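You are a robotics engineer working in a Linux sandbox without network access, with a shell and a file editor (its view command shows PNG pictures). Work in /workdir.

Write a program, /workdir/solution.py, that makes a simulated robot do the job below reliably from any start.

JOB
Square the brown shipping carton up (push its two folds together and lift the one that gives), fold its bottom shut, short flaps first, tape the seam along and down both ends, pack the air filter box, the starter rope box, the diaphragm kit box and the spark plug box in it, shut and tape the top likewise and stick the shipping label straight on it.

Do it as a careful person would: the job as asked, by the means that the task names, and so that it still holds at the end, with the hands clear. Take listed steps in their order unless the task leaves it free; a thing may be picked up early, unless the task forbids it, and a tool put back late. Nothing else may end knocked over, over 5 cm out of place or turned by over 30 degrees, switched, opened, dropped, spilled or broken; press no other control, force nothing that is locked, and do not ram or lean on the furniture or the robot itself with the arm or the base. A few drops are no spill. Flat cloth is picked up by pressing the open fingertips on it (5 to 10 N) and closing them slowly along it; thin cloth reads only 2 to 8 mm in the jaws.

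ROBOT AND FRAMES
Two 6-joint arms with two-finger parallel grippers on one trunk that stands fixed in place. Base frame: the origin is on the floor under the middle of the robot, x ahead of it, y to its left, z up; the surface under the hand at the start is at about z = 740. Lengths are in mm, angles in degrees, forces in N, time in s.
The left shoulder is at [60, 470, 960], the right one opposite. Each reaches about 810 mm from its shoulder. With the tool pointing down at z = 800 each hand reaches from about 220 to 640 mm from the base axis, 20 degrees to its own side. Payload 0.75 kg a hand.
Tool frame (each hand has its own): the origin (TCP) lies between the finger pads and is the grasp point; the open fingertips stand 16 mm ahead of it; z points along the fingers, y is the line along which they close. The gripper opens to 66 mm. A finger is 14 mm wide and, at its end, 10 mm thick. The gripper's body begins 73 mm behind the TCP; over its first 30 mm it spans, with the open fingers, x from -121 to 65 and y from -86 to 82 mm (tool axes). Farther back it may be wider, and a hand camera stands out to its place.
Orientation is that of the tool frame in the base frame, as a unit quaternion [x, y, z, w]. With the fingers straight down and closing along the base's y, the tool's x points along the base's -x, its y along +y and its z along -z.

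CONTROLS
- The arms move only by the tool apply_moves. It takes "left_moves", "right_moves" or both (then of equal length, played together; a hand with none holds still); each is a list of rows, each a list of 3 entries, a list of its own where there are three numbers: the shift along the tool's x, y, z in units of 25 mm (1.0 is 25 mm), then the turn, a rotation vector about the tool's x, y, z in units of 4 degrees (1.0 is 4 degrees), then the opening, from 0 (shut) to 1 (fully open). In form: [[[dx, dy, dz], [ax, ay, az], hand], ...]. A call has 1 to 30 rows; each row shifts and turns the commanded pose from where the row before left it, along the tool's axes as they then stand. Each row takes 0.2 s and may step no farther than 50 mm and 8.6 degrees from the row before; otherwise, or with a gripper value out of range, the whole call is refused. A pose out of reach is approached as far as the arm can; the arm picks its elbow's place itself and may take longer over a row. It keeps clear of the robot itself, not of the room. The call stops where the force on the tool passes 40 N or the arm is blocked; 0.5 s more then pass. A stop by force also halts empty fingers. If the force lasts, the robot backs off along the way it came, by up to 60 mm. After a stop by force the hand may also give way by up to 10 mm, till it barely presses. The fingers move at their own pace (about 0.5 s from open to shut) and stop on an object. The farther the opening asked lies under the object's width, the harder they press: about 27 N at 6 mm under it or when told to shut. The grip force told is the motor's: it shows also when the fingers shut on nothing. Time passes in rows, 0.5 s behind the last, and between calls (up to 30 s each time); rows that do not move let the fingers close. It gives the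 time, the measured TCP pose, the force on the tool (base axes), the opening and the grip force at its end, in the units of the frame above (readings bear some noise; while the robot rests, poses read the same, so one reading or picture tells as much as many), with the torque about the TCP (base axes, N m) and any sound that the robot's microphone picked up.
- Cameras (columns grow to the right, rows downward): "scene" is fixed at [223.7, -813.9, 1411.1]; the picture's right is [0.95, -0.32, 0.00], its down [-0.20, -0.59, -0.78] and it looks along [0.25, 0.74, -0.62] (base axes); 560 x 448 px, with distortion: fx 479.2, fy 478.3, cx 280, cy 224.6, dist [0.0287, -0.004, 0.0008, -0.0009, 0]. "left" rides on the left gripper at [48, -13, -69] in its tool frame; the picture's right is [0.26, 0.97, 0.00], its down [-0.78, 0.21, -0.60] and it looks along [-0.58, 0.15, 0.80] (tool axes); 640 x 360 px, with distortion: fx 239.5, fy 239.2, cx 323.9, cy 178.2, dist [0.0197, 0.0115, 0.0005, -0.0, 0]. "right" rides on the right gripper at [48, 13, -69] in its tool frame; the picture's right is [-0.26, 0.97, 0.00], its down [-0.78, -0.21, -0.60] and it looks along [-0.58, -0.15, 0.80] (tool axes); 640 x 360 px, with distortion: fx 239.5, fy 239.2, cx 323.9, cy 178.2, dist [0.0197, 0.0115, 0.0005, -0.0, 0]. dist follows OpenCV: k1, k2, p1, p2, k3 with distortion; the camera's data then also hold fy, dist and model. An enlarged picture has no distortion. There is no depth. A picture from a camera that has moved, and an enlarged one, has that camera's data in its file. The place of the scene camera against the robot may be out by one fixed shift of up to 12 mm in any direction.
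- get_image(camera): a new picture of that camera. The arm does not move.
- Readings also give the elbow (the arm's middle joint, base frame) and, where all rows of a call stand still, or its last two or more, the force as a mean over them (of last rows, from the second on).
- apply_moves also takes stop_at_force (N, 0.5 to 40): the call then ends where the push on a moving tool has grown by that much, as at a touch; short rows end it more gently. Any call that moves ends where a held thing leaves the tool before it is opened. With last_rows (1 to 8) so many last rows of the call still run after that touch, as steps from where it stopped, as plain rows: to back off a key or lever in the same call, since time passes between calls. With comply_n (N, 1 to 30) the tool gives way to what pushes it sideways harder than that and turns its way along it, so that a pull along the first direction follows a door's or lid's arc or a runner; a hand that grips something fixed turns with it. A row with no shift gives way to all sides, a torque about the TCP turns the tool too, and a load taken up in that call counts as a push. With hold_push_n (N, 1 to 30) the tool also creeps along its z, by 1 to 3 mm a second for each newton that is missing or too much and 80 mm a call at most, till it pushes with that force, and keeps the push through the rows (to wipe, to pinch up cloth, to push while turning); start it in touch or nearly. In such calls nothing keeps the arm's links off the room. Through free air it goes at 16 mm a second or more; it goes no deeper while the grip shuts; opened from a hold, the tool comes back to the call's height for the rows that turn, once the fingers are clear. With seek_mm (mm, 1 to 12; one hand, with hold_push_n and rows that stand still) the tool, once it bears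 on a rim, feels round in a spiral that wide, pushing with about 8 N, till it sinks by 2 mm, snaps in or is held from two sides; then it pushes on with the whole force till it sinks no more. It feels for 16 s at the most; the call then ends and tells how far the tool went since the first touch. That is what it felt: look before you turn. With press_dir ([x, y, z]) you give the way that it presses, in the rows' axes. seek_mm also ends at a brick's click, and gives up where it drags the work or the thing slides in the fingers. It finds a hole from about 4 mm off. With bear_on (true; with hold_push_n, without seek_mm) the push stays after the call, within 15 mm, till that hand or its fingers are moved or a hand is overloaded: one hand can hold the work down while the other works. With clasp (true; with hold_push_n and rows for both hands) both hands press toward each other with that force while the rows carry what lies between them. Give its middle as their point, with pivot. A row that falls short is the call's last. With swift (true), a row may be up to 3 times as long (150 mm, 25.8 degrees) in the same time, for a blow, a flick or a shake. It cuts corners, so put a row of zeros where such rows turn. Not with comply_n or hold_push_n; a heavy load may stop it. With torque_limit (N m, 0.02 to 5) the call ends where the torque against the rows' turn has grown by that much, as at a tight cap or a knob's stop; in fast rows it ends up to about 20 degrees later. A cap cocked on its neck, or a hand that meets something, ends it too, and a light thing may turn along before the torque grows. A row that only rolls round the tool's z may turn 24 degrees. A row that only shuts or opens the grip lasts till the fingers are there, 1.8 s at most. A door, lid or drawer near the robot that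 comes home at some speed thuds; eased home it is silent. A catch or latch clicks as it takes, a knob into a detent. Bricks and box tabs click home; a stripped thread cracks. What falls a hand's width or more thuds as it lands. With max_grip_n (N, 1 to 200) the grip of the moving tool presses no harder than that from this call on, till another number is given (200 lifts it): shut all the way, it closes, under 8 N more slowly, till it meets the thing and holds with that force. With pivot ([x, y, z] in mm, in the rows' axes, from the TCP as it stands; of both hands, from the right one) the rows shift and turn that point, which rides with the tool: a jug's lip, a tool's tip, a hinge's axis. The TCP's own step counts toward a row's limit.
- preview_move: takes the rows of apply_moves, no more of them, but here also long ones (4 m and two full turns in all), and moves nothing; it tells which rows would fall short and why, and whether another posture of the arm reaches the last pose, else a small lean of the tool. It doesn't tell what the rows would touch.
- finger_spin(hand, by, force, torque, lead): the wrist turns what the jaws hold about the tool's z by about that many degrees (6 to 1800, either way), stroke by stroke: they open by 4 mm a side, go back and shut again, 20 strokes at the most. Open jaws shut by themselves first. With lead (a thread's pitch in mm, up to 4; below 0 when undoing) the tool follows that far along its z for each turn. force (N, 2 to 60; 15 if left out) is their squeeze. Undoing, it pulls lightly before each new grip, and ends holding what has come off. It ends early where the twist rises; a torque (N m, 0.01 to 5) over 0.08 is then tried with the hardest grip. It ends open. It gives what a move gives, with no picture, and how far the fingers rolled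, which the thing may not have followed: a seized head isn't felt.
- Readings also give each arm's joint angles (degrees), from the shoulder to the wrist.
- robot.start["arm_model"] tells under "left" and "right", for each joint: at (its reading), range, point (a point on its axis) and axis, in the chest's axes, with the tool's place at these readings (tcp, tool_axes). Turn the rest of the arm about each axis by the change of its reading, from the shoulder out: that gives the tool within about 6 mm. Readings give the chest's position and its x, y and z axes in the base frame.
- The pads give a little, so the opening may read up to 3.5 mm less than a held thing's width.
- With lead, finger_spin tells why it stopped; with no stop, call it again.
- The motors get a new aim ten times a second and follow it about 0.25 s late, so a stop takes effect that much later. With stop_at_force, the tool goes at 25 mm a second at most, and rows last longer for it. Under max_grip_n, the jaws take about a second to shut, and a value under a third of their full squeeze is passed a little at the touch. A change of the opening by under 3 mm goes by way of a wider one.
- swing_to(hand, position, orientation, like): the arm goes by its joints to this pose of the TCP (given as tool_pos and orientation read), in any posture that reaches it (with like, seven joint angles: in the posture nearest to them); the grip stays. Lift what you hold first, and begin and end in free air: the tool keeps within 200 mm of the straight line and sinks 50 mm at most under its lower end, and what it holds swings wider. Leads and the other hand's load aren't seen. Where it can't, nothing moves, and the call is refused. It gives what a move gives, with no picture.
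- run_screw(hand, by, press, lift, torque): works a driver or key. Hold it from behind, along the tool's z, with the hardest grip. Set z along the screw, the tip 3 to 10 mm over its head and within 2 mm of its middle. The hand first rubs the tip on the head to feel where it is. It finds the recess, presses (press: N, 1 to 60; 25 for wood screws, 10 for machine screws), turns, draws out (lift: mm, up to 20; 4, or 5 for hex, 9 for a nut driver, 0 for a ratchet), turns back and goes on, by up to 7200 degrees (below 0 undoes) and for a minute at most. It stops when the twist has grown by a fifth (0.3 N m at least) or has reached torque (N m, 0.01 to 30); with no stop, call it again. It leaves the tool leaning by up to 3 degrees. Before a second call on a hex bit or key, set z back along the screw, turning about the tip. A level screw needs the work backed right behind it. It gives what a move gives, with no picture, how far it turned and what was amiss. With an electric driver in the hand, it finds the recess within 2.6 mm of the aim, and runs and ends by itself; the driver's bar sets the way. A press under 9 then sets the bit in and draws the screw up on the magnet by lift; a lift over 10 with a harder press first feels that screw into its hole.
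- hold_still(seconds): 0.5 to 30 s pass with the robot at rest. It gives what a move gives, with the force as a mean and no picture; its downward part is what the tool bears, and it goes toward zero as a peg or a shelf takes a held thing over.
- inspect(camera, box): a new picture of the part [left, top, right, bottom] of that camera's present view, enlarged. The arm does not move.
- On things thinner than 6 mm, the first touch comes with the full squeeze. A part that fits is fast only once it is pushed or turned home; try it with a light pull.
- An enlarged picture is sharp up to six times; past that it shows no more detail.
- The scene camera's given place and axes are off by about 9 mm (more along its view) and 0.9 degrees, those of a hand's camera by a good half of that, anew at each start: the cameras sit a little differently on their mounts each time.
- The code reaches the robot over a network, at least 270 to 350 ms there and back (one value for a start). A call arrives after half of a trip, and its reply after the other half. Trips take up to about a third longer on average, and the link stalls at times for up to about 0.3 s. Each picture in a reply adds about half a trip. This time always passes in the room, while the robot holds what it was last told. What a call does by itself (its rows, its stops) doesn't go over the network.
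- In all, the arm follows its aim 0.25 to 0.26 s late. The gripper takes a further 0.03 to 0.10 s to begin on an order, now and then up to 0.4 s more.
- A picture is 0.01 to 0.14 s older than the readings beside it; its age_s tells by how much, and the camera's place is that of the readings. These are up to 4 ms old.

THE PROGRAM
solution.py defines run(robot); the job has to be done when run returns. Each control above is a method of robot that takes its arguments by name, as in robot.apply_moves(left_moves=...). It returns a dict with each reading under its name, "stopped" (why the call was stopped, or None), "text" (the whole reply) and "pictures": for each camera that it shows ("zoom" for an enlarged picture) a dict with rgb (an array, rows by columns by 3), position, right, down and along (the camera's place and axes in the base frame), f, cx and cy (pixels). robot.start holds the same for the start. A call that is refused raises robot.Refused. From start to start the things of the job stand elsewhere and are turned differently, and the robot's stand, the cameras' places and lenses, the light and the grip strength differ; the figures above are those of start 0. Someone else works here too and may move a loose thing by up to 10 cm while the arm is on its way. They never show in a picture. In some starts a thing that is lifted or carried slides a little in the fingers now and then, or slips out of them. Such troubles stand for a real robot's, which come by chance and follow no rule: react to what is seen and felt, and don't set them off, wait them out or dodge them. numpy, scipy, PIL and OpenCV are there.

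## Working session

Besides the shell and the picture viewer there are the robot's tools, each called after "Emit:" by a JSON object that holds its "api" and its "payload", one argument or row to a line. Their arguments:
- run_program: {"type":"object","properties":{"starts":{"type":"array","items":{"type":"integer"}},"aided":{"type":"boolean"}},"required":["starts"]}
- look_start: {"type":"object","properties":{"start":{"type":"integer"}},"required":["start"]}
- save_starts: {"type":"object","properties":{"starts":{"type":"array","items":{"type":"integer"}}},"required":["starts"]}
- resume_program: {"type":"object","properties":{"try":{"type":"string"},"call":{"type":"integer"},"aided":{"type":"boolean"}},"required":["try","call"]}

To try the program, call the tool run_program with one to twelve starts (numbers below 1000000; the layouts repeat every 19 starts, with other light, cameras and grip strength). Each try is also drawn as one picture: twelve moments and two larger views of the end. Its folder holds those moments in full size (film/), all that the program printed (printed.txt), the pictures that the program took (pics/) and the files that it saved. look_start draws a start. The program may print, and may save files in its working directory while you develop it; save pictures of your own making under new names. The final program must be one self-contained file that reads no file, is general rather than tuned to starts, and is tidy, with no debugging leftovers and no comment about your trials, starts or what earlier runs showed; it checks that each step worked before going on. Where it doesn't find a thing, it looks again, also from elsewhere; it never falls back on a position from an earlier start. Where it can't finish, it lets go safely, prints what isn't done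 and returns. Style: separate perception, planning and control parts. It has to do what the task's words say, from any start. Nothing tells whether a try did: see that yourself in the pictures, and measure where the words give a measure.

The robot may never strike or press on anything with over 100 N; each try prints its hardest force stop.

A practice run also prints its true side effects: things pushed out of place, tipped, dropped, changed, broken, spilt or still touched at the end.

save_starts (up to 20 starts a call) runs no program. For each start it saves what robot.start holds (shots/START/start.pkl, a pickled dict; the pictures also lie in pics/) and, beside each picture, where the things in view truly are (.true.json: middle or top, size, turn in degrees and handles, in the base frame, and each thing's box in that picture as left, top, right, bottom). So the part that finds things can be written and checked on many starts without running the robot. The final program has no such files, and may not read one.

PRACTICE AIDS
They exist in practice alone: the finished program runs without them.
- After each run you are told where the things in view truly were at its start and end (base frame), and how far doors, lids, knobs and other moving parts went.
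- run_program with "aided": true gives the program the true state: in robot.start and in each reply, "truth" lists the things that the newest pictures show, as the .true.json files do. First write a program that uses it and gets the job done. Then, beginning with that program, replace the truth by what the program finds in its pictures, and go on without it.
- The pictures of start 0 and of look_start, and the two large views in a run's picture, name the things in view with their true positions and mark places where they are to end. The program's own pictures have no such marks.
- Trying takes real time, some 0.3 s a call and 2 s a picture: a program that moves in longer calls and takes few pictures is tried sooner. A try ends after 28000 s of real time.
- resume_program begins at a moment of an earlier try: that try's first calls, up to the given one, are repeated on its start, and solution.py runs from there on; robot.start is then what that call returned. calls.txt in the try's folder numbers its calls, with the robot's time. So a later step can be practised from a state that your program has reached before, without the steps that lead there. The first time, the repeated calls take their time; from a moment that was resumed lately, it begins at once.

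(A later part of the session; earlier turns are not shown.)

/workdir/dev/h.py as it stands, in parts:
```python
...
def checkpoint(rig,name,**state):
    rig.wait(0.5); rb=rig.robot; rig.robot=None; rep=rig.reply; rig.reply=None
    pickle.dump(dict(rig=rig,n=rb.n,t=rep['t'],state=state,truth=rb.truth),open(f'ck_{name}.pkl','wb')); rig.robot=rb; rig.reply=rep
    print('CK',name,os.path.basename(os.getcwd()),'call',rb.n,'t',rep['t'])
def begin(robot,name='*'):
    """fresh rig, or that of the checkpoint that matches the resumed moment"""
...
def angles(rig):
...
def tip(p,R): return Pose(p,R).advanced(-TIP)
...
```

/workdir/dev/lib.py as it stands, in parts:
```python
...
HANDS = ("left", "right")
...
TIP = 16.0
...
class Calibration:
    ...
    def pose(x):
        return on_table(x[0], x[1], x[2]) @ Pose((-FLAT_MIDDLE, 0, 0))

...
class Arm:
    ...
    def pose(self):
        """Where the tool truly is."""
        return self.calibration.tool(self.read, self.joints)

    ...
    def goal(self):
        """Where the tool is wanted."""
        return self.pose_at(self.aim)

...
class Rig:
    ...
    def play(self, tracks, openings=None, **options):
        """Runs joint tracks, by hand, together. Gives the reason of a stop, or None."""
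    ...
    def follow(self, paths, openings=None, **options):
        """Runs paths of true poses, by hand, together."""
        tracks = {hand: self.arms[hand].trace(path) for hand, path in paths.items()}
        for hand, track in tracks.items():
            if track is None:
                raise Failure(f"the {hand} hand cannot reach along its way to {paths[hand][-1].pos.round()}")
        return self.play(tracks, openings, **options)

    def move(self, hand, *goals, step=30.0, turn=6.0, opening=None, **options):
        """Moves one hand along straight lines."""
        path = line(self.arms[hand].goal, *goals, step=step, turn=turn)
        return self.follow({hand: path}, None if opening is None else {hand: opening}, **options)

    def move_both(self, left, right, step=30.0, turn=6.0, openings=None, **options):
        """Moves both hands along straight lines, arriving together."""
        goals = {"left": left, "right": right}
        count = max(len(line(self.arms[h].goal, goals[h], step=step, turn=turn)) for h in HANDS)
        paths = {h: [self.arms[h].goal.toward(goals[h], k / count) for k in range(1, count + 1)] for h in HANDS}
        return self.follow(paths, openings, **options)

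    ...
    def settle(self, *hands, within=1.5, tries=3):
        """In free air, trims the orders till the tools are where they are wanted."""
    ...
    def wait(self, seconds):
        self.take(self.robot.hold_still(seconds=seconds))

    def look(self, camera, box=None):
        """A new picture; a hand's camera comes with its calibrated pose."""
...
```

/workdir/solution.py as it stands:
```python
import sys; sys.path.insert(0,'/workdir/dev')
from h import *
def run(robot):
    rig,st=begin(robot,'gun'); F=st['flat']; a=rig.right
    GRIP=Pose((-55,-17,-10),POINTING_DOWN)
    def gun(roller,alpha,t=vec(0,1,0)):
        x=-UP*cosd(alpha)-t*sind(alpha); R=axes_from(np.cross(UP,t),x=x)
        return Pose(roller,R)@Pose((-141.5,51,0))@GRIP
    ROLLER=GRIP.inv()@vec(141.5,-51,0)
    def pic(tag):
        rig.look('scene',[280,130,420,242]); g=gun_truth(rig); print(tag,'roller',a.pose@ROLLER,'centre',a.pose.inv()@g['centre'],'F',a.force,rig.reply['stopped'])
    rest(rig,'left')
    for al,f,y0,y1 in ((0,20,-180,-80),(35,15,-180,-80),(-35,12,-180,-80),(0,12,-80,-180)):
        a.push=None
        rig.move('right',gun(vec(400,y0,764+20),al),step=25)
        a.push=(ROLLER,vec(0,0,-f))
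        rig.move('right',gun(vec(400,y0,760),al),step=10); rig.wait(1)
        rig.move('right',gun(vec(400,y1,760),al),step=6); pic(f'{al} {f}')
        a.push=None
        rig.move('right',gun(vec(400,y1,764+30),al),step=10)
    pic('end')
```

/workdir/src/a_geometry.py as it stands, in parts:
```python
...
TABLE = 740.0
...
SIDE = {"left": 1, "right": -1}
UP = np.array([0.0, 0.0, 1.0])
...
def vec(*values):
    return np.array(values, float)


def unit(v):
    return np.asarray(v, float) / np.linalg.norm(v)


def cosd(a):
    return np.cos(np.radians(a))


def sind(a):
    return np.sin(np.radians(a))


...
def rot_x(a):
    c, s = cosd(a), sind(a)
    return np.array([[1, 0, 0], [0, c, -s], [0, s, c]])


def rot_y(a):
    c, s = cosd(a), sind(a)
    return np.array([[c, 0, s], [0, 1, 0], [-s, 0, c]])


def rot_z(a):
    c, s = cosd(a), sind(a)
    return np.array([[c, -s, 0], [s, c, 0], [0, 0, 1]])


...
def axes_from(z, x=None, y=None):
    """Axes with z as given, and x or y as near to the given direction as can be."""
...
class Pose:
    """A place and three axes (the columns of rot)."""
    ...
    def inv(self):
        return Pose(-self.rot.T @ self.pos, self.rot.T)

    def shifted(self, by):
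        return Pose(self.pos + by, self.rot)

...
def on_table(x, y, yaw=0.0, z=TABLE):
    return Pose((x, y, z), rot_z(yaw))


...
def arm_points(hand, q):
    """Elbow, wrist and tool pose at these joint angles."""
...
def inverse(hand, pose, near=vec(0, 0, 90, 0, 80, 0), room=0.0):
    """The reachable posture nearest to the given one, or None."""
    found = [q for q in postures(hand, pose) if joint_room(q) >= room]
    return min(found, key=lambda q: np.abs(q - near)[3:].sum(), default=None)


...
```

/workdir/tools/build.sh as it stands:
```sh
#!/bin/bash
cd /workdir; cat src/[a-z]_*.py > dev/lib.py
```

View /workdir/v/a.png

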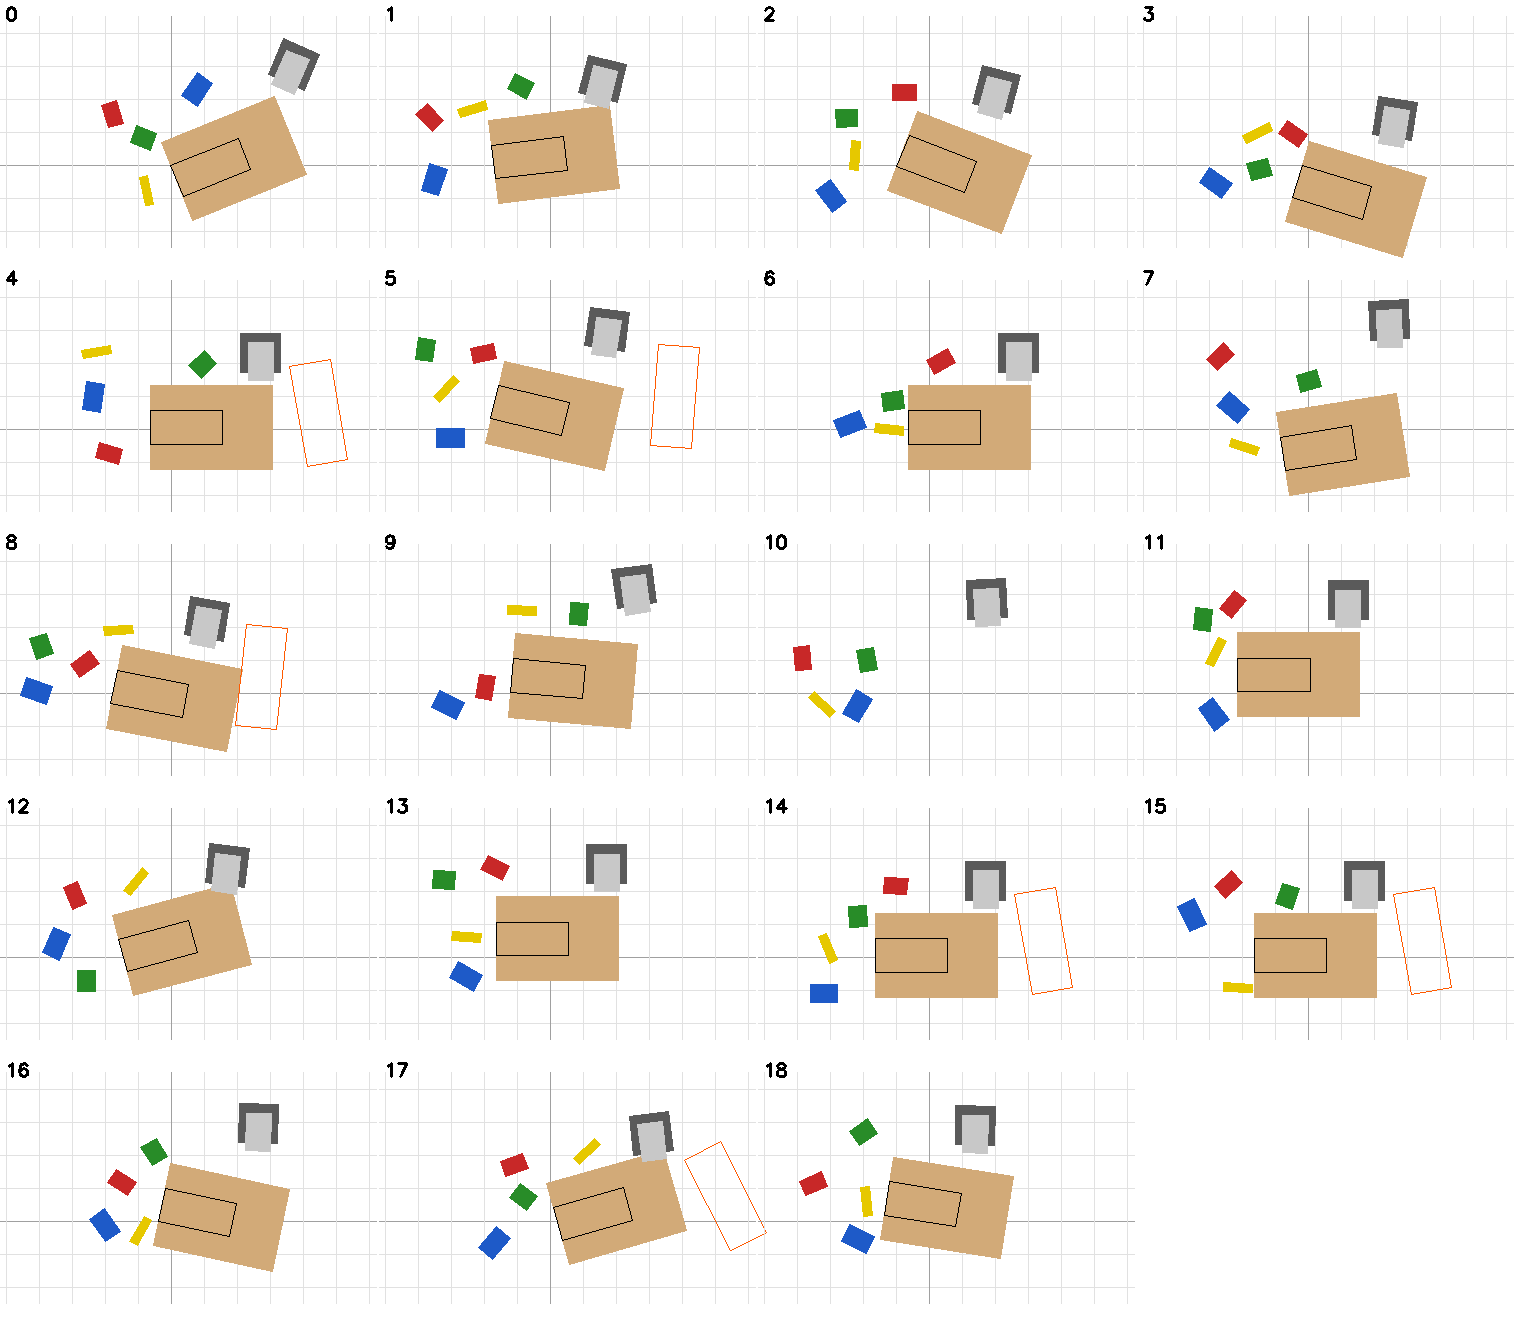

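```bash
cd /workdir; cat runs/017_start14/solution.py; cat runs/017_start14/printed.txt | tail -22; echo; cat runs/019_start14/solution.py;  cat runs/019_start14/printed.txt | tail -22
```

```text
import sys; sys.path.insert(0,'/workdir/dev')
from h import *
def zoom(rig,hand,v,p,half=53):
    c=v.project(p); c=np.clip(c,(half,half*9/16),(640-half,360-half*9/16)); return rig.look(hand,[c[0]-half,c[1]-half*9/16,c[0]+half,c[1]+half*9/16])
def run(robot):
    rig,st=begin(robot,'cal'); F=st['flat']
    for h in HANDS: rig.anchor(h)
    for h,p,az,dip,d in (('right',(260,-20,8),70,25,190),('right',(75,-127,6),15,30,200),('left',(-110,-50,4),-35,25,170)):
        p=F@p; go(rig,h,viewpoint(rig.arms[h],p,d,az,dip,785),790); v=rig.look(h); zoom(rig,h,v,p); rest(rig,h,floor=850)
    def P(x,z,lean,s):  # fingertip at carton (x,0,z), leaning outward on side s (+1 right)
        R=axes_from((-s*sind(lean),0,-cosd(lean)),x=(s,0,0))
        return F@tip((x,0,z),R)
    go(rig,'left',P(-130,60,30,-1),850); go(rig,'right',P(285,60,30,1),850); rig.settle(*HANDS)
    rig.move_both(P(-122,5,30,-1),P(273,5,30,1),step=15); rig.settle(*HANDS)
    rig.look('scene')
    rig.move_both(P(-113,4,30,-1),P(265,5,30,1),step=5); show(rig,'near'); print(angles(rig))
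    checkpoint(rig,'near',flat=F)
    def squeeze(th,f):
        d=F.rot@unit((220+150*cosd(th),0,150*sind(th))); rig.left.push=(vec(0,0,TIP),f*d*(1,1,0)); rig.right.push=(vec(0,0,TIP),-f*d*(1,1,0))
    for f in (8,14,20,26,31):
        squeeze(0,f); rig.play({h:[rig.arms[h].aim]*2 for h in HANDS}); show(rig,f'push{f}'); print(angles(rig))
        if rig.robot.truth['back wall']['now']<170: break
    rig.look('scene')
resumed 008_start14/ck_cal.pkl
SHORT 46  as far as the arm can: row 16 (row 16: the arm would meet the robot's body; short by 32.0 mm and 3.0 degrees)
near t=141.4 l p[404.9 174.9 757.5] d[ 0.1  1.3 -0.3] r[0.1 0.1 0.2] F[-5.7  3.6  3.8] w66.0 
near t=141.4 r p[ 401.9 -222.4  757.6] d[ 0.5 -1.9 -1.3] r[ 0.  -0.  -0.1] F[-2.4 -2.   2.5] w65.9 
lW=2 bW=178 B[l0 r-0 f0] T[l0 f0 b0] c[406, 54, 742] y-90 t0
CK near 017_start14 call 63 t 142.7
push8 t=143.9 l p[405.8 172.7 758.6] d[ 1.  -0.9  0.8] r[ 0.1 -0.3 -0.4] F[-3.8  9.9  5.2] w66.0 
push8 t=143.9 r p[ 402.1 -221.7  757.4] d[ 0.7 -1.3 -1.5] r[-0.1 -0.1 -0. ] F[ -4.5 -10.8   1.2] w65.9 
lW=2 bW=178 B[l0 r-0 f0 b0] T[l0 f0] c[407, 54, 742] y-90 t0
push14 t=145.1 l p[406.  170.7 759.6] d[ 1.1 -2.9  1.7] r[-0.4 -0.2 -0.1] F[-2.3 13.8  5.5] w66.0 
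push14 t=145.1 r p[ 402.4 -221.3  757.6] d[ 1.  -0.9 -1.3] r[-0.1 -0.1 -0. ] F[ -3.1 -15.6   1.6] w65.9 
lW=2 bW=178 B[l0 r-0 f0 b0] T[l0 f0] c[407, 54, 742] y-90 t0
push20 t=146.3 l p[406.3 169.8 760.2] d[ 1.5 -3.8  2.3] r[-0.6  0.1  0.2] F[-4.3 21.7  6.6] w66.0 
push20 t=146.3 r p[ 404.  -220.6  758.7] d[ 2.6 -0.2 -0.2] r[ 0.3 -0.4  0.2] F[ -0.9 -21.5   1.5] w65.9 
lW=2 bW=178 B[l0 r-0 f0 b0] T[l0 f0] c[407, 54, 742] y-90 t0
push26 t=147.5 l p[406.6 167.4 761.4] d[ 1.7 -6.2  3.6] r[-1.1  0.2  0.6] F[-2.2 25.6  8.2] w66.0 
push26 t=147.5 r p[ 404.  -220.3  758.7] d[ 2.6  0.1 -0.2] r[ 0.3 -0.4  0.2] F[ -0.6 -27.7   1.9] w65.9 
lW=2 bW=178 B[l0 r-0 f0 b0] T[l0 f0] c[407, 54, 742] y-90 t0
push31 t=148.9 l p[406.7 165.9 762.6] d[-0. -0. -0.] r[-0.  0. -0.] F[-0.4  1.5  3.9] w66.0 stopped in row 2 (right hand): the arm was blocked (hand on something outside); the commanded pose is now the measured one
push31 t=148.9 r p[ 403.3 -221.5  758.2] d[0. 0. 0.] r[ 0. -0.  0.] F[-1.9 -1.6  0.1] w65.9 stopped in row 2 (right hand): the arm was blocked (hand on something outside); the commanded pose is now the measured one
lW=2 bW=178 B[l0 r-0 f0 b0] T[l0 f0] c[407, 55, 742] y-90 t0

import sys; sys.path.insert(0,'/workdir/dev')
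from h import *
def run(robot):
    rig,st=begin(robot,'near'); F=st['flat']
    def P(x,z,lean,s):  # fingertip at carton (x,0,z), leaning outward on side s (+1 right)
        R=axes_from((-s*sind(lean),0,-cosd(lean)),x=(s,0,0))
        return F@tip((x,0,z),R)
    def squeeze(th,f):
        d=F.rot@unit((220+150*cosd(th),0,150*sind(th))); rig.left.push=(vec(0,0,TIP),f*d*(1,1,0)); rig.right.push=(vec(0,0,TIP),-f*d)
    rig.look('scene')
    for f in (10,22):
        squeeze(0,f); rig.play({h:[rig.arms[h].aim]*2 for h in HANDS})
    def W(th,r=135,off=7): return P(110+r*cosd(th)+off*sind(th),3.5+r*sind(th)-off*cosd(th),70,1)
    def A(th): return P(110+150*cosd(th)+5,2+150*sind(th),30+max(0,th-16)*.7,1)
    for th,f in ((8,22),(16,14),(30,8),(45,5),(60,4)):
        squeeze(th,f); rig.move_both(rig.left.goal,A(th),step=10); print(th,rig.right.force,angles(rig))
    rig.left.push=rig.right.push=None
    rig.move_both(P(-116,6,45,-1),A(60),step=10)
    rig.move('right',P(260,110,70,1),step=10); print('rel',angles(rig)); rig.wait(3); print('rel',angles(rig)); rig.look('scene')
    for top in (90,110,130):
        th=rig.robot.truth['back wall']['now']; th=180-th
        rig.move('right',W(th,off=25),step=20); rig.move('right',*[W(t) for t in np.arange(th,top+1,5)],W(top),step=15); print(top,rig.right.force,rig.left.force,angles(rig)); rig.look('scene')
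        rig.move('right',*[W(t) for t in np.arange(top,top-45,-5)],step=15); print('rel',angles(rig)); rig.wait(3); print('rel',angles(rig))
    rig.look('scene'); checkpoint(rig,'sq',flat=F)
resumed 017_start14/ck_near.pkl
8 [  1.5 -22.8  -2. ] rW=10 lW=10 bW=170 B[l0 r-0] T[l0 r-0 f0] c[406, 54, 742] y-90 t0
16 [  0.2 -13.1  -2.2] rW=18 lW=18 bW=162 B[l0 r-0] T[l0 r-0 f0] c[406, 54, 742] y-90 t0
30 [ 6.2 -4.3 -2.1] rW=31 lW=31 bW=149 B[l0 r-0 f0] T[l0 r-0 f0] c[406, 53, 743] y-90 t1
45 [ 4.6 -4.  -1.4] rW=42 lW=42 bW=138 B[l0 r-0 f0] T[l0 r-0 f0] c[407, 53, 745] y-90 t2
60 [-3.1 -6.4  2. ] rW=59 lW=60 bW=121 B[l0 r-0 f0] T[l0 r-0 f0] c[408, 51, 743] y-90 t1
rel rW=17 lW=17 bW=163 B[l0 r-0 f0] T[l0 r-0 f0] c[406, 59, 742] y-90 t0
rel rW=17 lW=17 bW=163 B[l0 r-0 f0] T[l0 r-0 f0] c[406, 59, 742] y-90 t0
90 [-3.7 -3.9  2.2] [-0.3  5.   4.6] rW=86 lW=86 bW=94 B[l0 r-0 f0 b0] T[l0 r-0] c[411, 61, 742] y-90 t0
rel rW=48 lW=48 bW=132 B[l0 r-0 f0 b0] T[l0 r-0] c[411, 64, 742] y-90 t0
rel rW=48 lW=48 bW=132 B[l0 r-0 f0 b0] T[l0 r-0] c[411, 64, 742] y-90 t0
110 [ -5.1 -16.5   7. ] [ 1.4 11.8  5.6] rW=75 lW=75 bW=105 B[l0 r-0 f0] T[l0 r-0 f0] c[427, 76, 774] y-87 t17
rel rW=45 lW=45 bW=135 B[l0 r-0 b0] T[l0 r-0 b0] c[407, 59, 766] y-90 t13
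rel rW=45 lW=45 bW=135 B[l0 r-0 b0] T[l0 r-0 b0] c[407, 59, 765] y-90 t12
130 [ -6.3 -31.1   8.2] [ 1.1 22.3  8.5] rW=78 lW=78 bW=102 B[l0 r-0 f0] T[l0 r-0 f0] c[450, 95, 768] y-84 t14
rel rW=48 lW=48 bW=132 B[l0 r-0 b0] T[l0 r-0 b0] c[408, 64, 785] y-91 t23
rel rW=47 lW=47 bW=133 B[l0 r-0 b0] T[l0 r-0 b0] c[408, 64, 785] y-91 t23
CK sq 019_start14 call 92 t 200.3
```

```bash
cd /workdir; cat >> src/a_geometry.py <<'EOF'


# The carton's measures, from hinge to hinge: half its length and width, the card's thickness,
# and for the long and the short flaps how far their hinges are from the middle.
HALF_LENGTH, HALF_WIDTH, CARD, FLAP = 110.0, 75.0, 3.5, 76.2
LONG_HINGE, SHORT_HINGE = 50.8, 46.8
HALF_OUTSIDE = vec(HALF_LENGTH + CARD, HALF_WIDTH + CARD, LONG_HINGE + CARD / 2)
WALLS, BOTTOM, TOP = ("left", "right", "front", "back"), -1, 1


class Carton:
    """The carton in axes at its middle: x toward the right wall, y toward the front wall, z toward the top.

    The corner angle is 0 when it is flat and 90 when it is square; a flap's is 0 when open and 90 when shut.
    """

    def __init__(self, pose, corner=90.0, flaps=None):
        self.pose, self.corner = pose, corner
        self.flaps = {**{(wall, end): 0.0 for wall in WALLS for end in (BOTTOM, TOP)}, **(flaps or {})}

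    @staticmethod
    def lying(front, corner):
        """The carton that lies on its front wall, whose middle is at that place on the table."""
        middle = (HALF_WIDTH * cosd(corner), 0, CARD + HALF_WIDTH * sind(corner))
        return Carton(front @ Pose(middle, rot_x(-90)), corner)

    def wall(self, name):
        """Axes in the middle of a wall's card, with y toward the top and z outward."""
        across = vec(cosd(self.corner), -sind(self.corner), 0)
        if name in ("left", "right"):
            middle, outward = vec(HALF_LENGTH, 0, 0), np.cross(UP, across)
        else:
            middle, outward = -HALF_WIDTH * across, vec(0, 1, 0)
        sign = 1 if name in ("right", "front") else -1
        return self.pose @ Pose(sign * (middle + outward * CARD / 2), axes_from(sign * outward, y=UP))

    def flap(self, name, end, angle=None):
        """Axes in the middle of a flap's hinge, with y toward its free edge and z outward."""
        hinge = SHORT_HINGE if name in ("left", "right") else LONG_HINGE
        angle = self.flaps[name, end] if angle is None else angle
        return self.wall(name) @ Pose((0, end * hinge, 0), rot_z(90 - 90 * end) @ rot_x(-angle))

    def panels(self):
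        """Each wall and flap by name: the axes in its middle, and its half sizes."""
        found = {}
        for name in WALLS:
            half, hinge = (HALF_WIDTH, SHORT_HINGE) if name in ("left", "right") else (HALF_LENGTH, LONG_HINGE)
            found[name] = self.wall(name), vec(half, hinge, CARD / 2)
            for end in (BOTTOM, TOP):
                found[name, end] = self.flap(name, end) @ Pose((0, FLAP / 2, 0)), vec(half - 2, FLAP / 2, CARD / 2)
        return found
EOF
sh tools/build.sh; cat > dev/coll.py <<'EOF'
from lib import *
def boxpts(x0,x1,y0,y1,z0,z1,d=6):
    g=[np.linspace(a,b,max(2,int(abs(b-a)/d)+2)) for a,b in((x0,x1),(y0,y1),(z0,z1))]
    P=np.array(np.meshgrid(*g,indexing='ij')).reshape(3,-1).T
    on=np.zeros(len(P),bool)
    for k in range(3): on|=(P[:,k]==g[k][0])|(P[:,k]==g[k][-1])
    return P[on]
def gripper(hand,opening):
    s=SIDE[hand]; P={}
    F=[]
    for z in np.arange(16,-74,-4.):
        hw=min(4+(16-z)*25/56,29); th=min(5+(16-z)*18/56,22)
        for sg in(1,-1):
            F+=[(x,sg*(opening/2+y),z) for x in np.linspace(-hw,hw,7) for y in(0,th)]
    F=np.array(F); P['tip']=F[F[:,2]>5]; P['finger']=F[F[:,2]<=5]
    P['rail']=boxpts(-23,23,-80,80,-73,-98); P['cam']=boxpts(40,68,-13*s-18,-13*s+18,-66,-95)
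    P['d405']=boxpts(-70,-121,-22,22,-100,-145); P['motor']=boxpts(-45,25,-25,25,-98,-200)
    return P
def dist_box(P,pose,half):
    q=np.abs(pose.inv()@P)-half; return np.linalg.norm(np.maximum(q,0),axis=1)+np.minimum(q.max(1),0)
def clearance(hand,pose,opening,carton=None,extra={},skip=('tip',)):
    best=(1e9,)
    for n,P in gripper(hand,opening).items():
        if n in skip: continue
        W=pose@P; best=min(best,(round(W[:,2].min()-TABLE,1),n,'table'))
        for k,(p,h) in {**(carton.panels() if carton else {}),**extra}.items(): best=min(best,(round(dist_box(W,p,h).min(),1),n,str(k)))
    return best
def between(pl,ol,pr,orr):
    from scipy.spatial import cKDTree
    A=np.concatenate([pl@P for P in gripper('left',ol).values()]); B=np.concatenate([pr@P for P in gripper('right',orr).values()])
    return round(cKDTree(A).query(B)[0].min(),1)
EOF
cat > dev/t18.py <<'EOF'
from h import *
from coll import *
F=on_table(405,55,-90)
c=Carton.lying(F,2)
for k,(p,hf) in c.panels().items(): print(k,p.pos)
for d405 in('up','down'):
  for yaw in(0,20,35,50):
    for pitch in(35,40,45,50,55):
        z=F.rot@rot_z(90-yaw)@rot_y(pitch)@vec(1,0,0); R=axes_from(z,x=-UP if d405=='up' else UP)
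        for x in (20,):
            P=tip(F@(x,-115,4),R); q=inverse('left',P)
            print(d405,yaw,pitch,x,min(clearance('left',P,0,Carton.lying(F,th),skip=('tip','finger')) for th in (42,50,70,90,110,125)),q,arm_points('left',q)[1] if q is not None else None)
EOF
cd dev; python3 t18.py
```

```text
left [405.   90.1 747.9]
('left', -1) [320.1  90.1 747.9]
('left', 1) [489.9  90.1 747.9]
right [ 405.  -130.   744.4]
('right', -1) [ 320.1 -130.   744.4]
('right', 1) [ 489.9 -130.   744.4]
front [405.   55.  741.8]
('front', -1) [316.1  55.  741.8]
('front', 1) [493.9  55.  741.8]
back [405.  -94.9 750.5]
('back', -1) [316.1 -94.9 750.5]
('back', 1) [493.9 -94.9 750.5]
up 0 35 20 (np.float64(-4.7), 'cam', 'table') [ 83.   48.8  95.9 -72.9  58.3 137.6] [113.3  35.  867.7]
up 0 40 20 (np.float64(4.6), 'cam', 'table') [ 81.5  46.7  96.3 -68.6  54.5 133. ] [124.8  35.  882.6]
up 0 45 20 (np.float64(0.5), 'd405', "('back', -1)") [ 79.9  44.9  96.3 -63.6  51.  127.5] [137.5  35.  896.5]
up 0 50 20 (np.float64(-0.9), 'd405', "('back', -1)") [ 78.1  43.4  96.  -57.7  48.1 121.2] [151.4  35.  909.2]
up 0 55 20 (np.float64(-1.6), 'd405', "('back', -1)") [ 76.3  42.2  95.4 -51.   45.8 114.1] [166.3  35.  920.7]
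up 20 35 20 (np.float64(-4.7), 'cam', 'table') [ 80.3  43.3 110.8  80.9 -46.1 -31.8] [124.   95.4 867.7]
up 20 40 20 (np.float64(1.7), 'd405', "('back', -1)") [ 78.8  41.3 110.2  86.4 -41.1 -38.5] [134.7  91.5 882.6]
up 20 45 20 (np.float64(-1.4), 'd405', "('back', -1)") [ 77.2  39.6 109.2  93.7 -36.6 -47. ] [146.7  87.2 896.5]
up 20 50 20 (np.float64(-0.9), 'd405', "('back', -1)") [ 75.6  38.4 107.7 -76.7  33.  122.4] [159.7  82.4 909.2]
up 20 55 20 (np.float64(-1.6), 'd405', "('back', -1)") [ 73.8  37.6 105.9 -64.9  30.7 109.7] [173.7  77.3 920.7]
up 35 35 20 (np.float64(-4.7), 'cam', 'table') [ 75.7  40.6 119.1  54.3 -41.1 -20.1] [145.3 136.3 867.7]
up 35 40 20 (np.float64(-0.8), 'rail', "('left', -1)") [ 74.5  38.5 118.   59.6 -34.4 -26.7] [154.6 129.8 882.6]
up 35 45 20 (np.float64(-1.5), 'd405', "('back', -1)") [ 73.2  36.9 116.3  68.  -28.1 -36.3] [165.1 122.5 896.5]
up 35 50 20 (np.float64(-1.7), 'rail', "('left', -1)") [ 71.9  35.7 114.1  81.1 -23.  -50.5] [176.4 114.5 909.2]
up 35 55 20 (np.float64(-1.7), 'rail', "('left', -1)") [ 70.5  35.1 111.6 -79.7  19.8 109.4] [188.7 106.  920.7]
up 50 35 20 (np.float64(-4.7), 'cam', 'table') [ 68.8  39.1 124.2  24.5 -39.5  -8.3] [176.4 170.4 867.7]
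up 50 40 20 (np.float64(-1.6), 'rail', "('left', -1)") [ 68.1  37.  122.7  27.5 -31.1 -12.1] [183.8 161.6 882.6]
up 50 45 20 (np.float64(-1.7), 'rail', "('left', -1)") [ 67.5  35.3 120.6  33.  -23.  -18.3] [192.  151.8 896.5]
up 50 50 20 (np.float64(-1.7), 'rail', "('left', -1)") [ 66.8  34.2 118.   44.8 -15.3 -30.7] [200.9 141.2 909.2]
up 50 55 20 (np.float64(-1.7), 'rail', "('left', -1)") [ 66.1  33.6 115.   74.7  -9.5 -61.2] [210.5 129.8 920.7]
down 0 35 20 (np.float64(-28.6), 'd405', 'table') [ 83.   48.8  95.9 -72.9  58.3 -42.4] [113.3  35.  867.7]
down 0 40 20 (np.float64(-14.1), 'd405', 'table') [ 81.5  46.7  96.3 -68.6  54.5 -47. ] [124.8  35.  882.6]
down 0 45 20 (np.float64(0.5), 'd405', 'table') [ 79.9  44.9  96.3 -63.6  51.  -52.5] [137.5  35.  896.5]
down 0 50 20 (np.float64(-1.0), 'cam', "('back', -1)") [ 78.1  43.4  96.  -57.7  48.1 -58.8] [151.4  35.  909.2]
down 0 55 20 (np.float64(-1.4), 'cam', "('back', -1)") [ 76.3  42.2  95.4 -51.   45.8 -65.9] [166.3  35.  920.7]
down 20 35 20 (np.float64(-28.6), 'd405', 'table') [ 80.3  43.3 110.8 -99.1  46.1 -31.8] [124.   95.4 867.7]
down 20 40 20 (np.float64(-14.1), 'd405', 'table') [ 78.8  41.3 110.2 -93.6  41.1 -38.5] [134.7  91.5 882.6]
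down 20 45 20 (np.float64(-1.3), 'cam', "('back', -1)") [ 77.2  39.6 109.2 -86.3  36.6 -47. ] [146.7  87.2 896.5]
down 20 50 20 (np.float64(-1.6), 'cam', "('back', -1)") [ 75.6  38.4 107.7 -76.7  33.  -57.6] [159.7  82.4 909.2]
down 20 55 20 (np.float64(-1.4), 'cam', "('back', -1)") [ 73.8  37.6 105.9 -64.9  30.7 -70.3] [173.7  77.3 920.7]
down 35 35 20 (np.float64(-28.6), 'd405', 'table') [  75.7   40.6  119.1 -125.7   41.1  -20.1] [145.3 136.3 867.7]
down 35 40 20 (np.float64(-14.1), 'd405', 'table') [  74.5   38.5  118.  -120.4   34.4  -26.7] [154.6 129.8 882.6]
down 35 45 20 (np.float64(-1.7), 'cam', "('left', -1)") [  73.2   36.9  116.3 -112.    28.1  -36.3] [165.1 122.5 896.5]
down 35 50 20 (np.float64(-1.7), 'cam', "('left', -1)") [ 71.9  35.7 114.1 -98.9  23.  -50.5] [176.4 114.5 909.2]
down 35 55 20 (np.float64(-1.7), 'rail', "('left', -1)") [ 70.5  35.1 111.6 -79.7  19.8 -70.6] [188.7 106.  920.7]
down 50 35 20 (np.float64(-28.6), 'd405', 'table') [  68.8   39.1  124.2 -155.5   39.5   -8.3] [176.4 170.4 867.7]
down 50 40 20 (np.float64(-14.1), 'd405', 'table') [  68.1   37.   122.7 -152.5   31.1  -12.1] [183.8 161.6 882.6]
down 50 45 20 (np.float64(-1.7), 'rail', "('left', -1)") [  67.5   35.3  120.6 -147.    23.   -18.3] [192.  151.8 896.5]
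down 50 50 20 (np.float64(-1.7), 'rail', "('left', -1)") [  66.8   34.2  118.  -135.2   15.3  -30.7] [200.9 141.2 909.2]
down 50 55 20 (np.float64(-1.7), 'cam', "('left', -1)") [  66.1   33.6  115.  -105.3    9.5  -61.2] [210.5 129.8 920.7]
```

```bash
cd /workdir; cat > solution.py <<'EOF'
import sys; sys.path.insert(0,'/workdir/dev')
from h import *
def run(robot):
    rig,st=begin(robot,'near'); F=st['flat']
    def P(x,z,lean,s):  # fingertip at carton (x,0,z), leaning outward on side s (+1 right)
        R=axes_from((-s*sind(lean),0,-cosd(lean)),x=(s,0,0))
        return F@tip((x,0,z),R)
    def squeeze(th,f):
        d=F.rot@unit((220+150*cosd(th),0,150*sind(th))); rig.left.push=(vec(0,0,TIP),f*d*(1,1,0)); rig.right.push=(vec(0,0,TIP),-f*d)
    rig.look('scene')
    for f in (10,22):
        squeeze(0,f); rig.play({h:[rig.arms[h].aim]*2 for h in HANDS})
    def W(s,th,r,off,lean): return P(s*110+r*cosd(th)+s*off*sind(th),3.5+r*sind(th)-s*off*cosd(th),lean,s)
    def A(th): return P(110+150*cosd(th)+5,2+150*sind(th),30+max(0,th-16)*.7,1)
    for th,f in ((8,22),(16,14),(30,8),(45,5),(60,4)):
        squeeze(th,f); rig.move_both(rig.left.goal,A(th),step=10)
    print(th,rig.right.force,angles(rig))
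    rig.left.push=rig.right.push=None
    rig.move_both(P(-116,6,42,-1),A(66),step=10); rig.move('right',A(74),A(82),step=15); print('82',angles(rig))
    rig.move('right',A(74),A(66),A(58),A(52),step=15); print('52',angles(rig))
    rig.move('left',P(-125,25,45,-1),W(-1,52,55,20,68),step=15); print('left off',angles(rig))
    rig.move('right',W(1,50,140,12,70),step=10); print('right off',angles(rig)); rig.look('scene')
    checkpoint(rig,'half',flat=F)
    def both(ths,lo=6,ro=6):
        rig.follow({'left':[W(-1,t,55,lo,68) for t in ths],'right':[W(1,t,140,ro,70) for t in ths]})
        tips=[F.inv()@(rig.arms[h].pose@vec(0,0,TIP)) for h in HANDS]
        print(ths[-1],tips,rig.left.force,rig.right.force,angles(rig))
    both([50]); both([55,60,65,70]); both([75,80,85,90]); both([95,100,105]); both([110,115,120]); rig.look('scene')
    both([115,110,105,100,95,90,85]); both([85],25,25); rig.look('scene'); print(angles(rig))
    checkpoint(rig,'sq',flat=F)
EOF
cd dev; python3 dry.py 017_start14 near 2>&1 | tail -3
```

```text
rW=2 lW=2 bW=178 B[l0 r-0 f0 b0] T[l0 r-0 f0 b0] c[406, 54, 742] y-90 t0
CK sq 000_start14 call 88 t 172.1
dry ok, t 29 call 63
```

Emit:
{"api": "resume_program", "payload": {
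  "try": "017_start14",
  "call": 63,
  "aided": true
}}

```text
start 14: the program ran to its end; ended at 175 s after 25 calls; force stops 0; side effects: none; picture: runs/023_start14/film.png
truly, at the start (base frame, mm): brown shipping carton middle [405.0, 55.0, 742.0], turned -90.0 degrees; air filter box middle [289.0, 320.0, 757.0], turned -90.0 degrees; brown shipping carton inside top [360.0, 55.0, 818.0], turned -90.0 degrees; starter rope box middle [523.0, 217.0, 755.0], turned -177.0 degrees; diaphragm kit box middle [615.0, 103.0, 751.0], turned -94.0 degrees; spark plug box middle [427.0, 308.0, 753.0], turned 22.0 degrees; shipping label middle [605.0, -170.0, 815.0], turned -90.0 degrees; brown shipping carton back bottom flap middle [316.0, -95.0, 751.0], turned to 0.0 degrees (shut 90.0, open 0.0); brown shipping carton back wall middle [405.0, -95.0, 751.0], turned to 178.0 degrees (shut 90.0, open 0.0); brown shipping carton back top flap middle [494.0, -95.0, 751.0], turned to 0.0 degrees (shut 90.0, open 0.0); brown shipping carton front bottom flap middle [316.0, 55.0, 742.0], turned to 0.0 degrees (shut 90.0, open 0.0); brown shipping carton left bottom flap middle [320.0, 90.0, 748.0], turned to 0.0 degrees (shut 90.0, open 0.0); brown shipping carton left wall middle [405.0, 90.0, 748.0], turned to 2.0 degrees (shut 90.0, open 0.0); brown shipping carton front top flap middle [494.0, 55.0, 742.0], turned to 0.0 degrees (shut 90.0, open 0.0); brown shipping carton left top flap middle [490.0, 90.0, 748.0], turned to 0.0 degrees (shut 90.0, open 0.0); red tape gun middle [449.0, -346.0, 769.0], turned 10.0 degrees
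truly, at the end (base frame, mm): brown shipping carton middle [407.0, 59.0, 742.0], turned -90.0 degrees; air filter box middle [289.0, 320.0, 757.0], turned -90.0 degrees; brown shipping carton inside top [362.0, 59.0, 818.0], turned -90.0 degrees; starter rope box middle [523.0, 217.0, 755.0], turned -177.0 degrees; diaphragm kit box middle [615.0, 103.0, 751.0], turned -94.0 degrees; spark plug box middle [427.0, 308.0, 753.0], turned 22.0 degrees; shipping label middle [605.0, -170.0, 815.0], turned -90.0 degrees; brown shipping carton back wall middle [407.0, -77.0, 809.0], turned to 155.0 degrees (shut 90.0, open 0.0); brown shipping carton left wall middle [407.0, 102.0, 777.0], turned to 25.0 degrees (shut 90.0, open 0.0); brown shipping carton back bottom flap middle [318.0, -77.0, 809.0], turned to 0.0 degrees (shut 90.0, open 0.0); brown shipping carton back top flap middle [496.0, -76.0, 809.0], turned to 0.0 degrees (shut 90.0, open 0.0); brown shipping carton left bottom flap middle [322.0, 102.0, 777.0], turned to 0.0 degrees (shut 90.0, open 0.0); brown shipping carton left top flap middle [492.0, 102.0, 777.0], turned to 0.0 degrees (shut 90.0, open 0.0); brown shipping carton right bottom flap middle [322.0, -120.0, 774.0], turned to -0.0 degrees (shut 90.0, open 0.0); brown shipping carton front bottom flap middle [318.0, 59.0, 742.0], turned to 0.1 degrees (shut 90.0, open 0.0); brown shipping carton front top flap middle [496.0, 59.0, 742.0], turned to 0.0 degrees (shut 90.0, open 0.0)
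truly, parts that move: brown shipping carton back bottom flap turns from 90 (shut) to 0 (open) degrees: 0 at the start, 0 to 0 on the way, 0 at the end; brown shipping carton back wall turns from 90 (shut) to 0 (open) degrees: 178 at the start, 101.2 to 178 on the way, 155 at the end; brown shipping carton back top flap turns from 90 (shut) to 0 (open) degrees: 0 at the start, 0 to 0 on the way, 0 at the end; brown shipping carton front bottom flap turns from 90 (shut) to 0 (open) degrees: 0 at the start, 0 to 0.1 on the way, 0.1 at the end; brown shipping carton left bottom flap turns from 90 (shut) to 0 (open) degrees: 0 at the start, 0 to 0 on the way, 0 at the end; brown shipping carton left wall turns from 90 (shut) to 0 (open) degrees: 2 at the start, 2 to 78.8 on the way, 25 at the end; brown shipping carton front top flap turns from 90 (shut) to 0 (open) degrees: 0 at the start, 0 to 0 on the way, 0 at the end; brown shipping carton left top flap turns from 90 (shut) to 0 (open) degrees: 0 at the start, 0 to 0 on the way, 0 at the end
resumed 017_start14/ck_near.pkl
60 [-2.9 -4.6  2.3] rW=60 lW=60 bW=120 B[l0 r-0 f0] T[l0 r-0 f0] c[408, 50, 743] y-90 t1
82 rW=79 lW=79 bW=101 B[l0 r-0 f0 b0] T[l0 r-0] c[408, 56, 744] y-90 t1
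52 rW=25 lW=25 bW=155 B[l0 r-0 b0] T[l0 r-0 b0] c[407, 59, 742] y-90 t0
left off rW=25 lW=25 bW=155 B[l0 r-0 b0] T[l0 r-0 b0] c[407, 59, 742] y-90 t0
right off rW=25 lW=25 bW=155 B[l0 r-0 b0] T[l0 r-0 b0] c[407, 59, 742] y-90 t0
CK half 023_start14 call 78 t 162.5
50 [array([-77.8,  -2.1,  49.7]), array([205.1,   0.2, 106.6])] [-2.7  2.3  3.6] [ 3.9  0.5 -3.8] rW=25 lW=25 bW=155 B[l0 r-0 f0 b0] T[l0 r-0] c[407, 59, 742] y-90 t0
70 [array([-96.9,  -0.1,  57.4]), array([163.8,   1.3, 132.9])] [ 4.7 -0.8 -4.6] [-0.9 -0.3 -3.6] rW=25 lW=25 bW=155 B[l0 r-0 b0] T[l0 r-0 b0] c[407, 59, 742] y-90 t0
90 [array([-115.2,   -1. ,   58.5]), array([116.3,   0.6, 143. ])] [ 4.7 -1.3 -3.8] [-3.7 -2.9  1.9] rW=25 lW=25 bW=155 B[l0 r-0 b0] T[l0 r-0 b0] c[407, 59, 742] y-90 t0
105 [array([-129.7,   -1.2,   55.9]), array([ 80.1,   0.1, 138.9])] [ 0.7 -0.6  1.7] [-4.1 -3.1  2.2] rW=25 lW=25 bW=155 B[l0 r-0 b0] T[l0 r-0 b0] c[407, 59, 742] y-90 t0
120 [array([-141.9,   -0.3,   48.1]), array([ 45.8,   0.2, 126.9])] [ 0.7 -1.5  1.6] [-3.5 -4.2  3.3] rW=25 lW=25 bW=155 B[l0 r-0 f0 b0] T[l0 b0] c[407, 59, 742] y-90 t0
85 [array([-110.8,   -1. ,   59.5]), array([128.7,   2.2, 142.8])] [-0.2  0.6 -3.6] [ 4.4  2.4 -3.8] rW=25 lW=25 bW=155 B[l0 r-0 b0] T[l0 r-0 b0] c[407, 59, 742] y-90 t0
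85 [array([-130.2,   -0.2,   61.5]), array([148. ,   3.1, 141.7])] [ 3.6 -1.2 -5.8] [ 4.6  3.3 -3.3] rW=25 lW=25 bW=155 B[l0 r-0 b0] T[l0 r-0 b0] c[407, 59, 742] y-90 t0
rW=25 lW=25 bW=155 B[l0 r-0 b0] T[l0 r-0 b0] c[407, 59, 742] y-90 t0
CK sq 023_start14 call 88 t 175.3
```

```bash
cd /workdir; cat > solution.py <<'EOF'
import sys; sys.path.insert(0,'/workdir/dev')
from h import *
def run(robot):
    rig,st=begin(robot,'near'); F=st['flat']; OP=45
    E,U=vec(0,OP/2,TIP),vec(0,-OP/2-10,TIP)
    def onwall(s,th,r,off): return vec(s*110+r*cosd(th)+s*off*sind(th),0,3.5+r*sind(th)-s*off*cosd(th))
    def L(th,back=0):
        p=np.interp(th,(0,10,55,120),(68,68,35,28)); R=axes_from((cosd(p),0,-sind(p)),x=(0,-1,0))
        if th<=55: return F@Pose((-112-back,0,10*cosd(p)+1),R)@Pose(-E)
        return F@Pose(onwall(-1,th,61,3.5+back),R)@Pose(-U)
    def R(th,back=0):
        lean=np.interp(th,(16,70),(30,70)); Q=axes_from((-sind(lean),0,-cosd(lean)),x=(1,0,0))
        r=np.interp(th,(0,20,50),(155,153,138)); off=np.interp(th,(0,20,50,90,120),(-1,2,8,6,4.5))
        return F@tip(onwall(1,th,r,off+back),Q)
    def squeeze(th,f):
        d=F.rot@unit((220+150*cosd(th),0,150*sind(th))); rig.left.push=(E if th<=55 else U,f*d*(1,1,0)); rig.right.push=(vec(0,0,TIP),-f*d)
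    rig.move('left',rig.left.goal.shifted(vec(0,10,40)),L(0,10).shifted(UP*30),L(0,10),opening=OP,step=15); rig.settle('left'); rig.move('left',L(0),step=5)
    rig.look('scene')
    for f in (10,22):
        squeeze(0,f); rig.play({h:[rig.arms[h].aim]*2 for h in HANDS})
    def both(ths,back=0):
        rig.follow({'left':[L(t,back) for t in ths],'right':[R(t,back) for t in ths]})
        print(ths[-1],F.inv()@(rig.left.pose@E),F.inv()@(rig.left.pose@U),F.inv()@(rig.right.pose@vec(0,0,TIP)),rig.left.force,rig.right.force,angles(rig))
    last=0
    for th,f in ((8,22),(16,14),(30,8),(44,5),(56,4),(72,4),(88,4),(104,4),(120,4)):
        squeeze(th,f); both(list(range(last+4,th,4))+[th]); last=th
    rig.look('scene'); rig.wait(1); print(angles(rig))
    rig.left.push=rig.right.push=None
    both([116,112,108,104,100,96,92,88,84,80]); both([80],15); rig.look('scene'); print(angles(rig)); rig.wait(5); print(angles(rig))
    checkpoint(rig,'sq',flat=F)
EOF
cd dev; python3 dry.py 017_start14 near 2>&1 | tail -3
```

```text
rW=2 lW=2 bW=178 B[l0 r-0 f0 b0] T[l0 r-0 f0 b0] c[406, 54, 742] y-90 t0
CK sq 000_start14 call 87 t 178.0
dry ok, t 35 call 63
```

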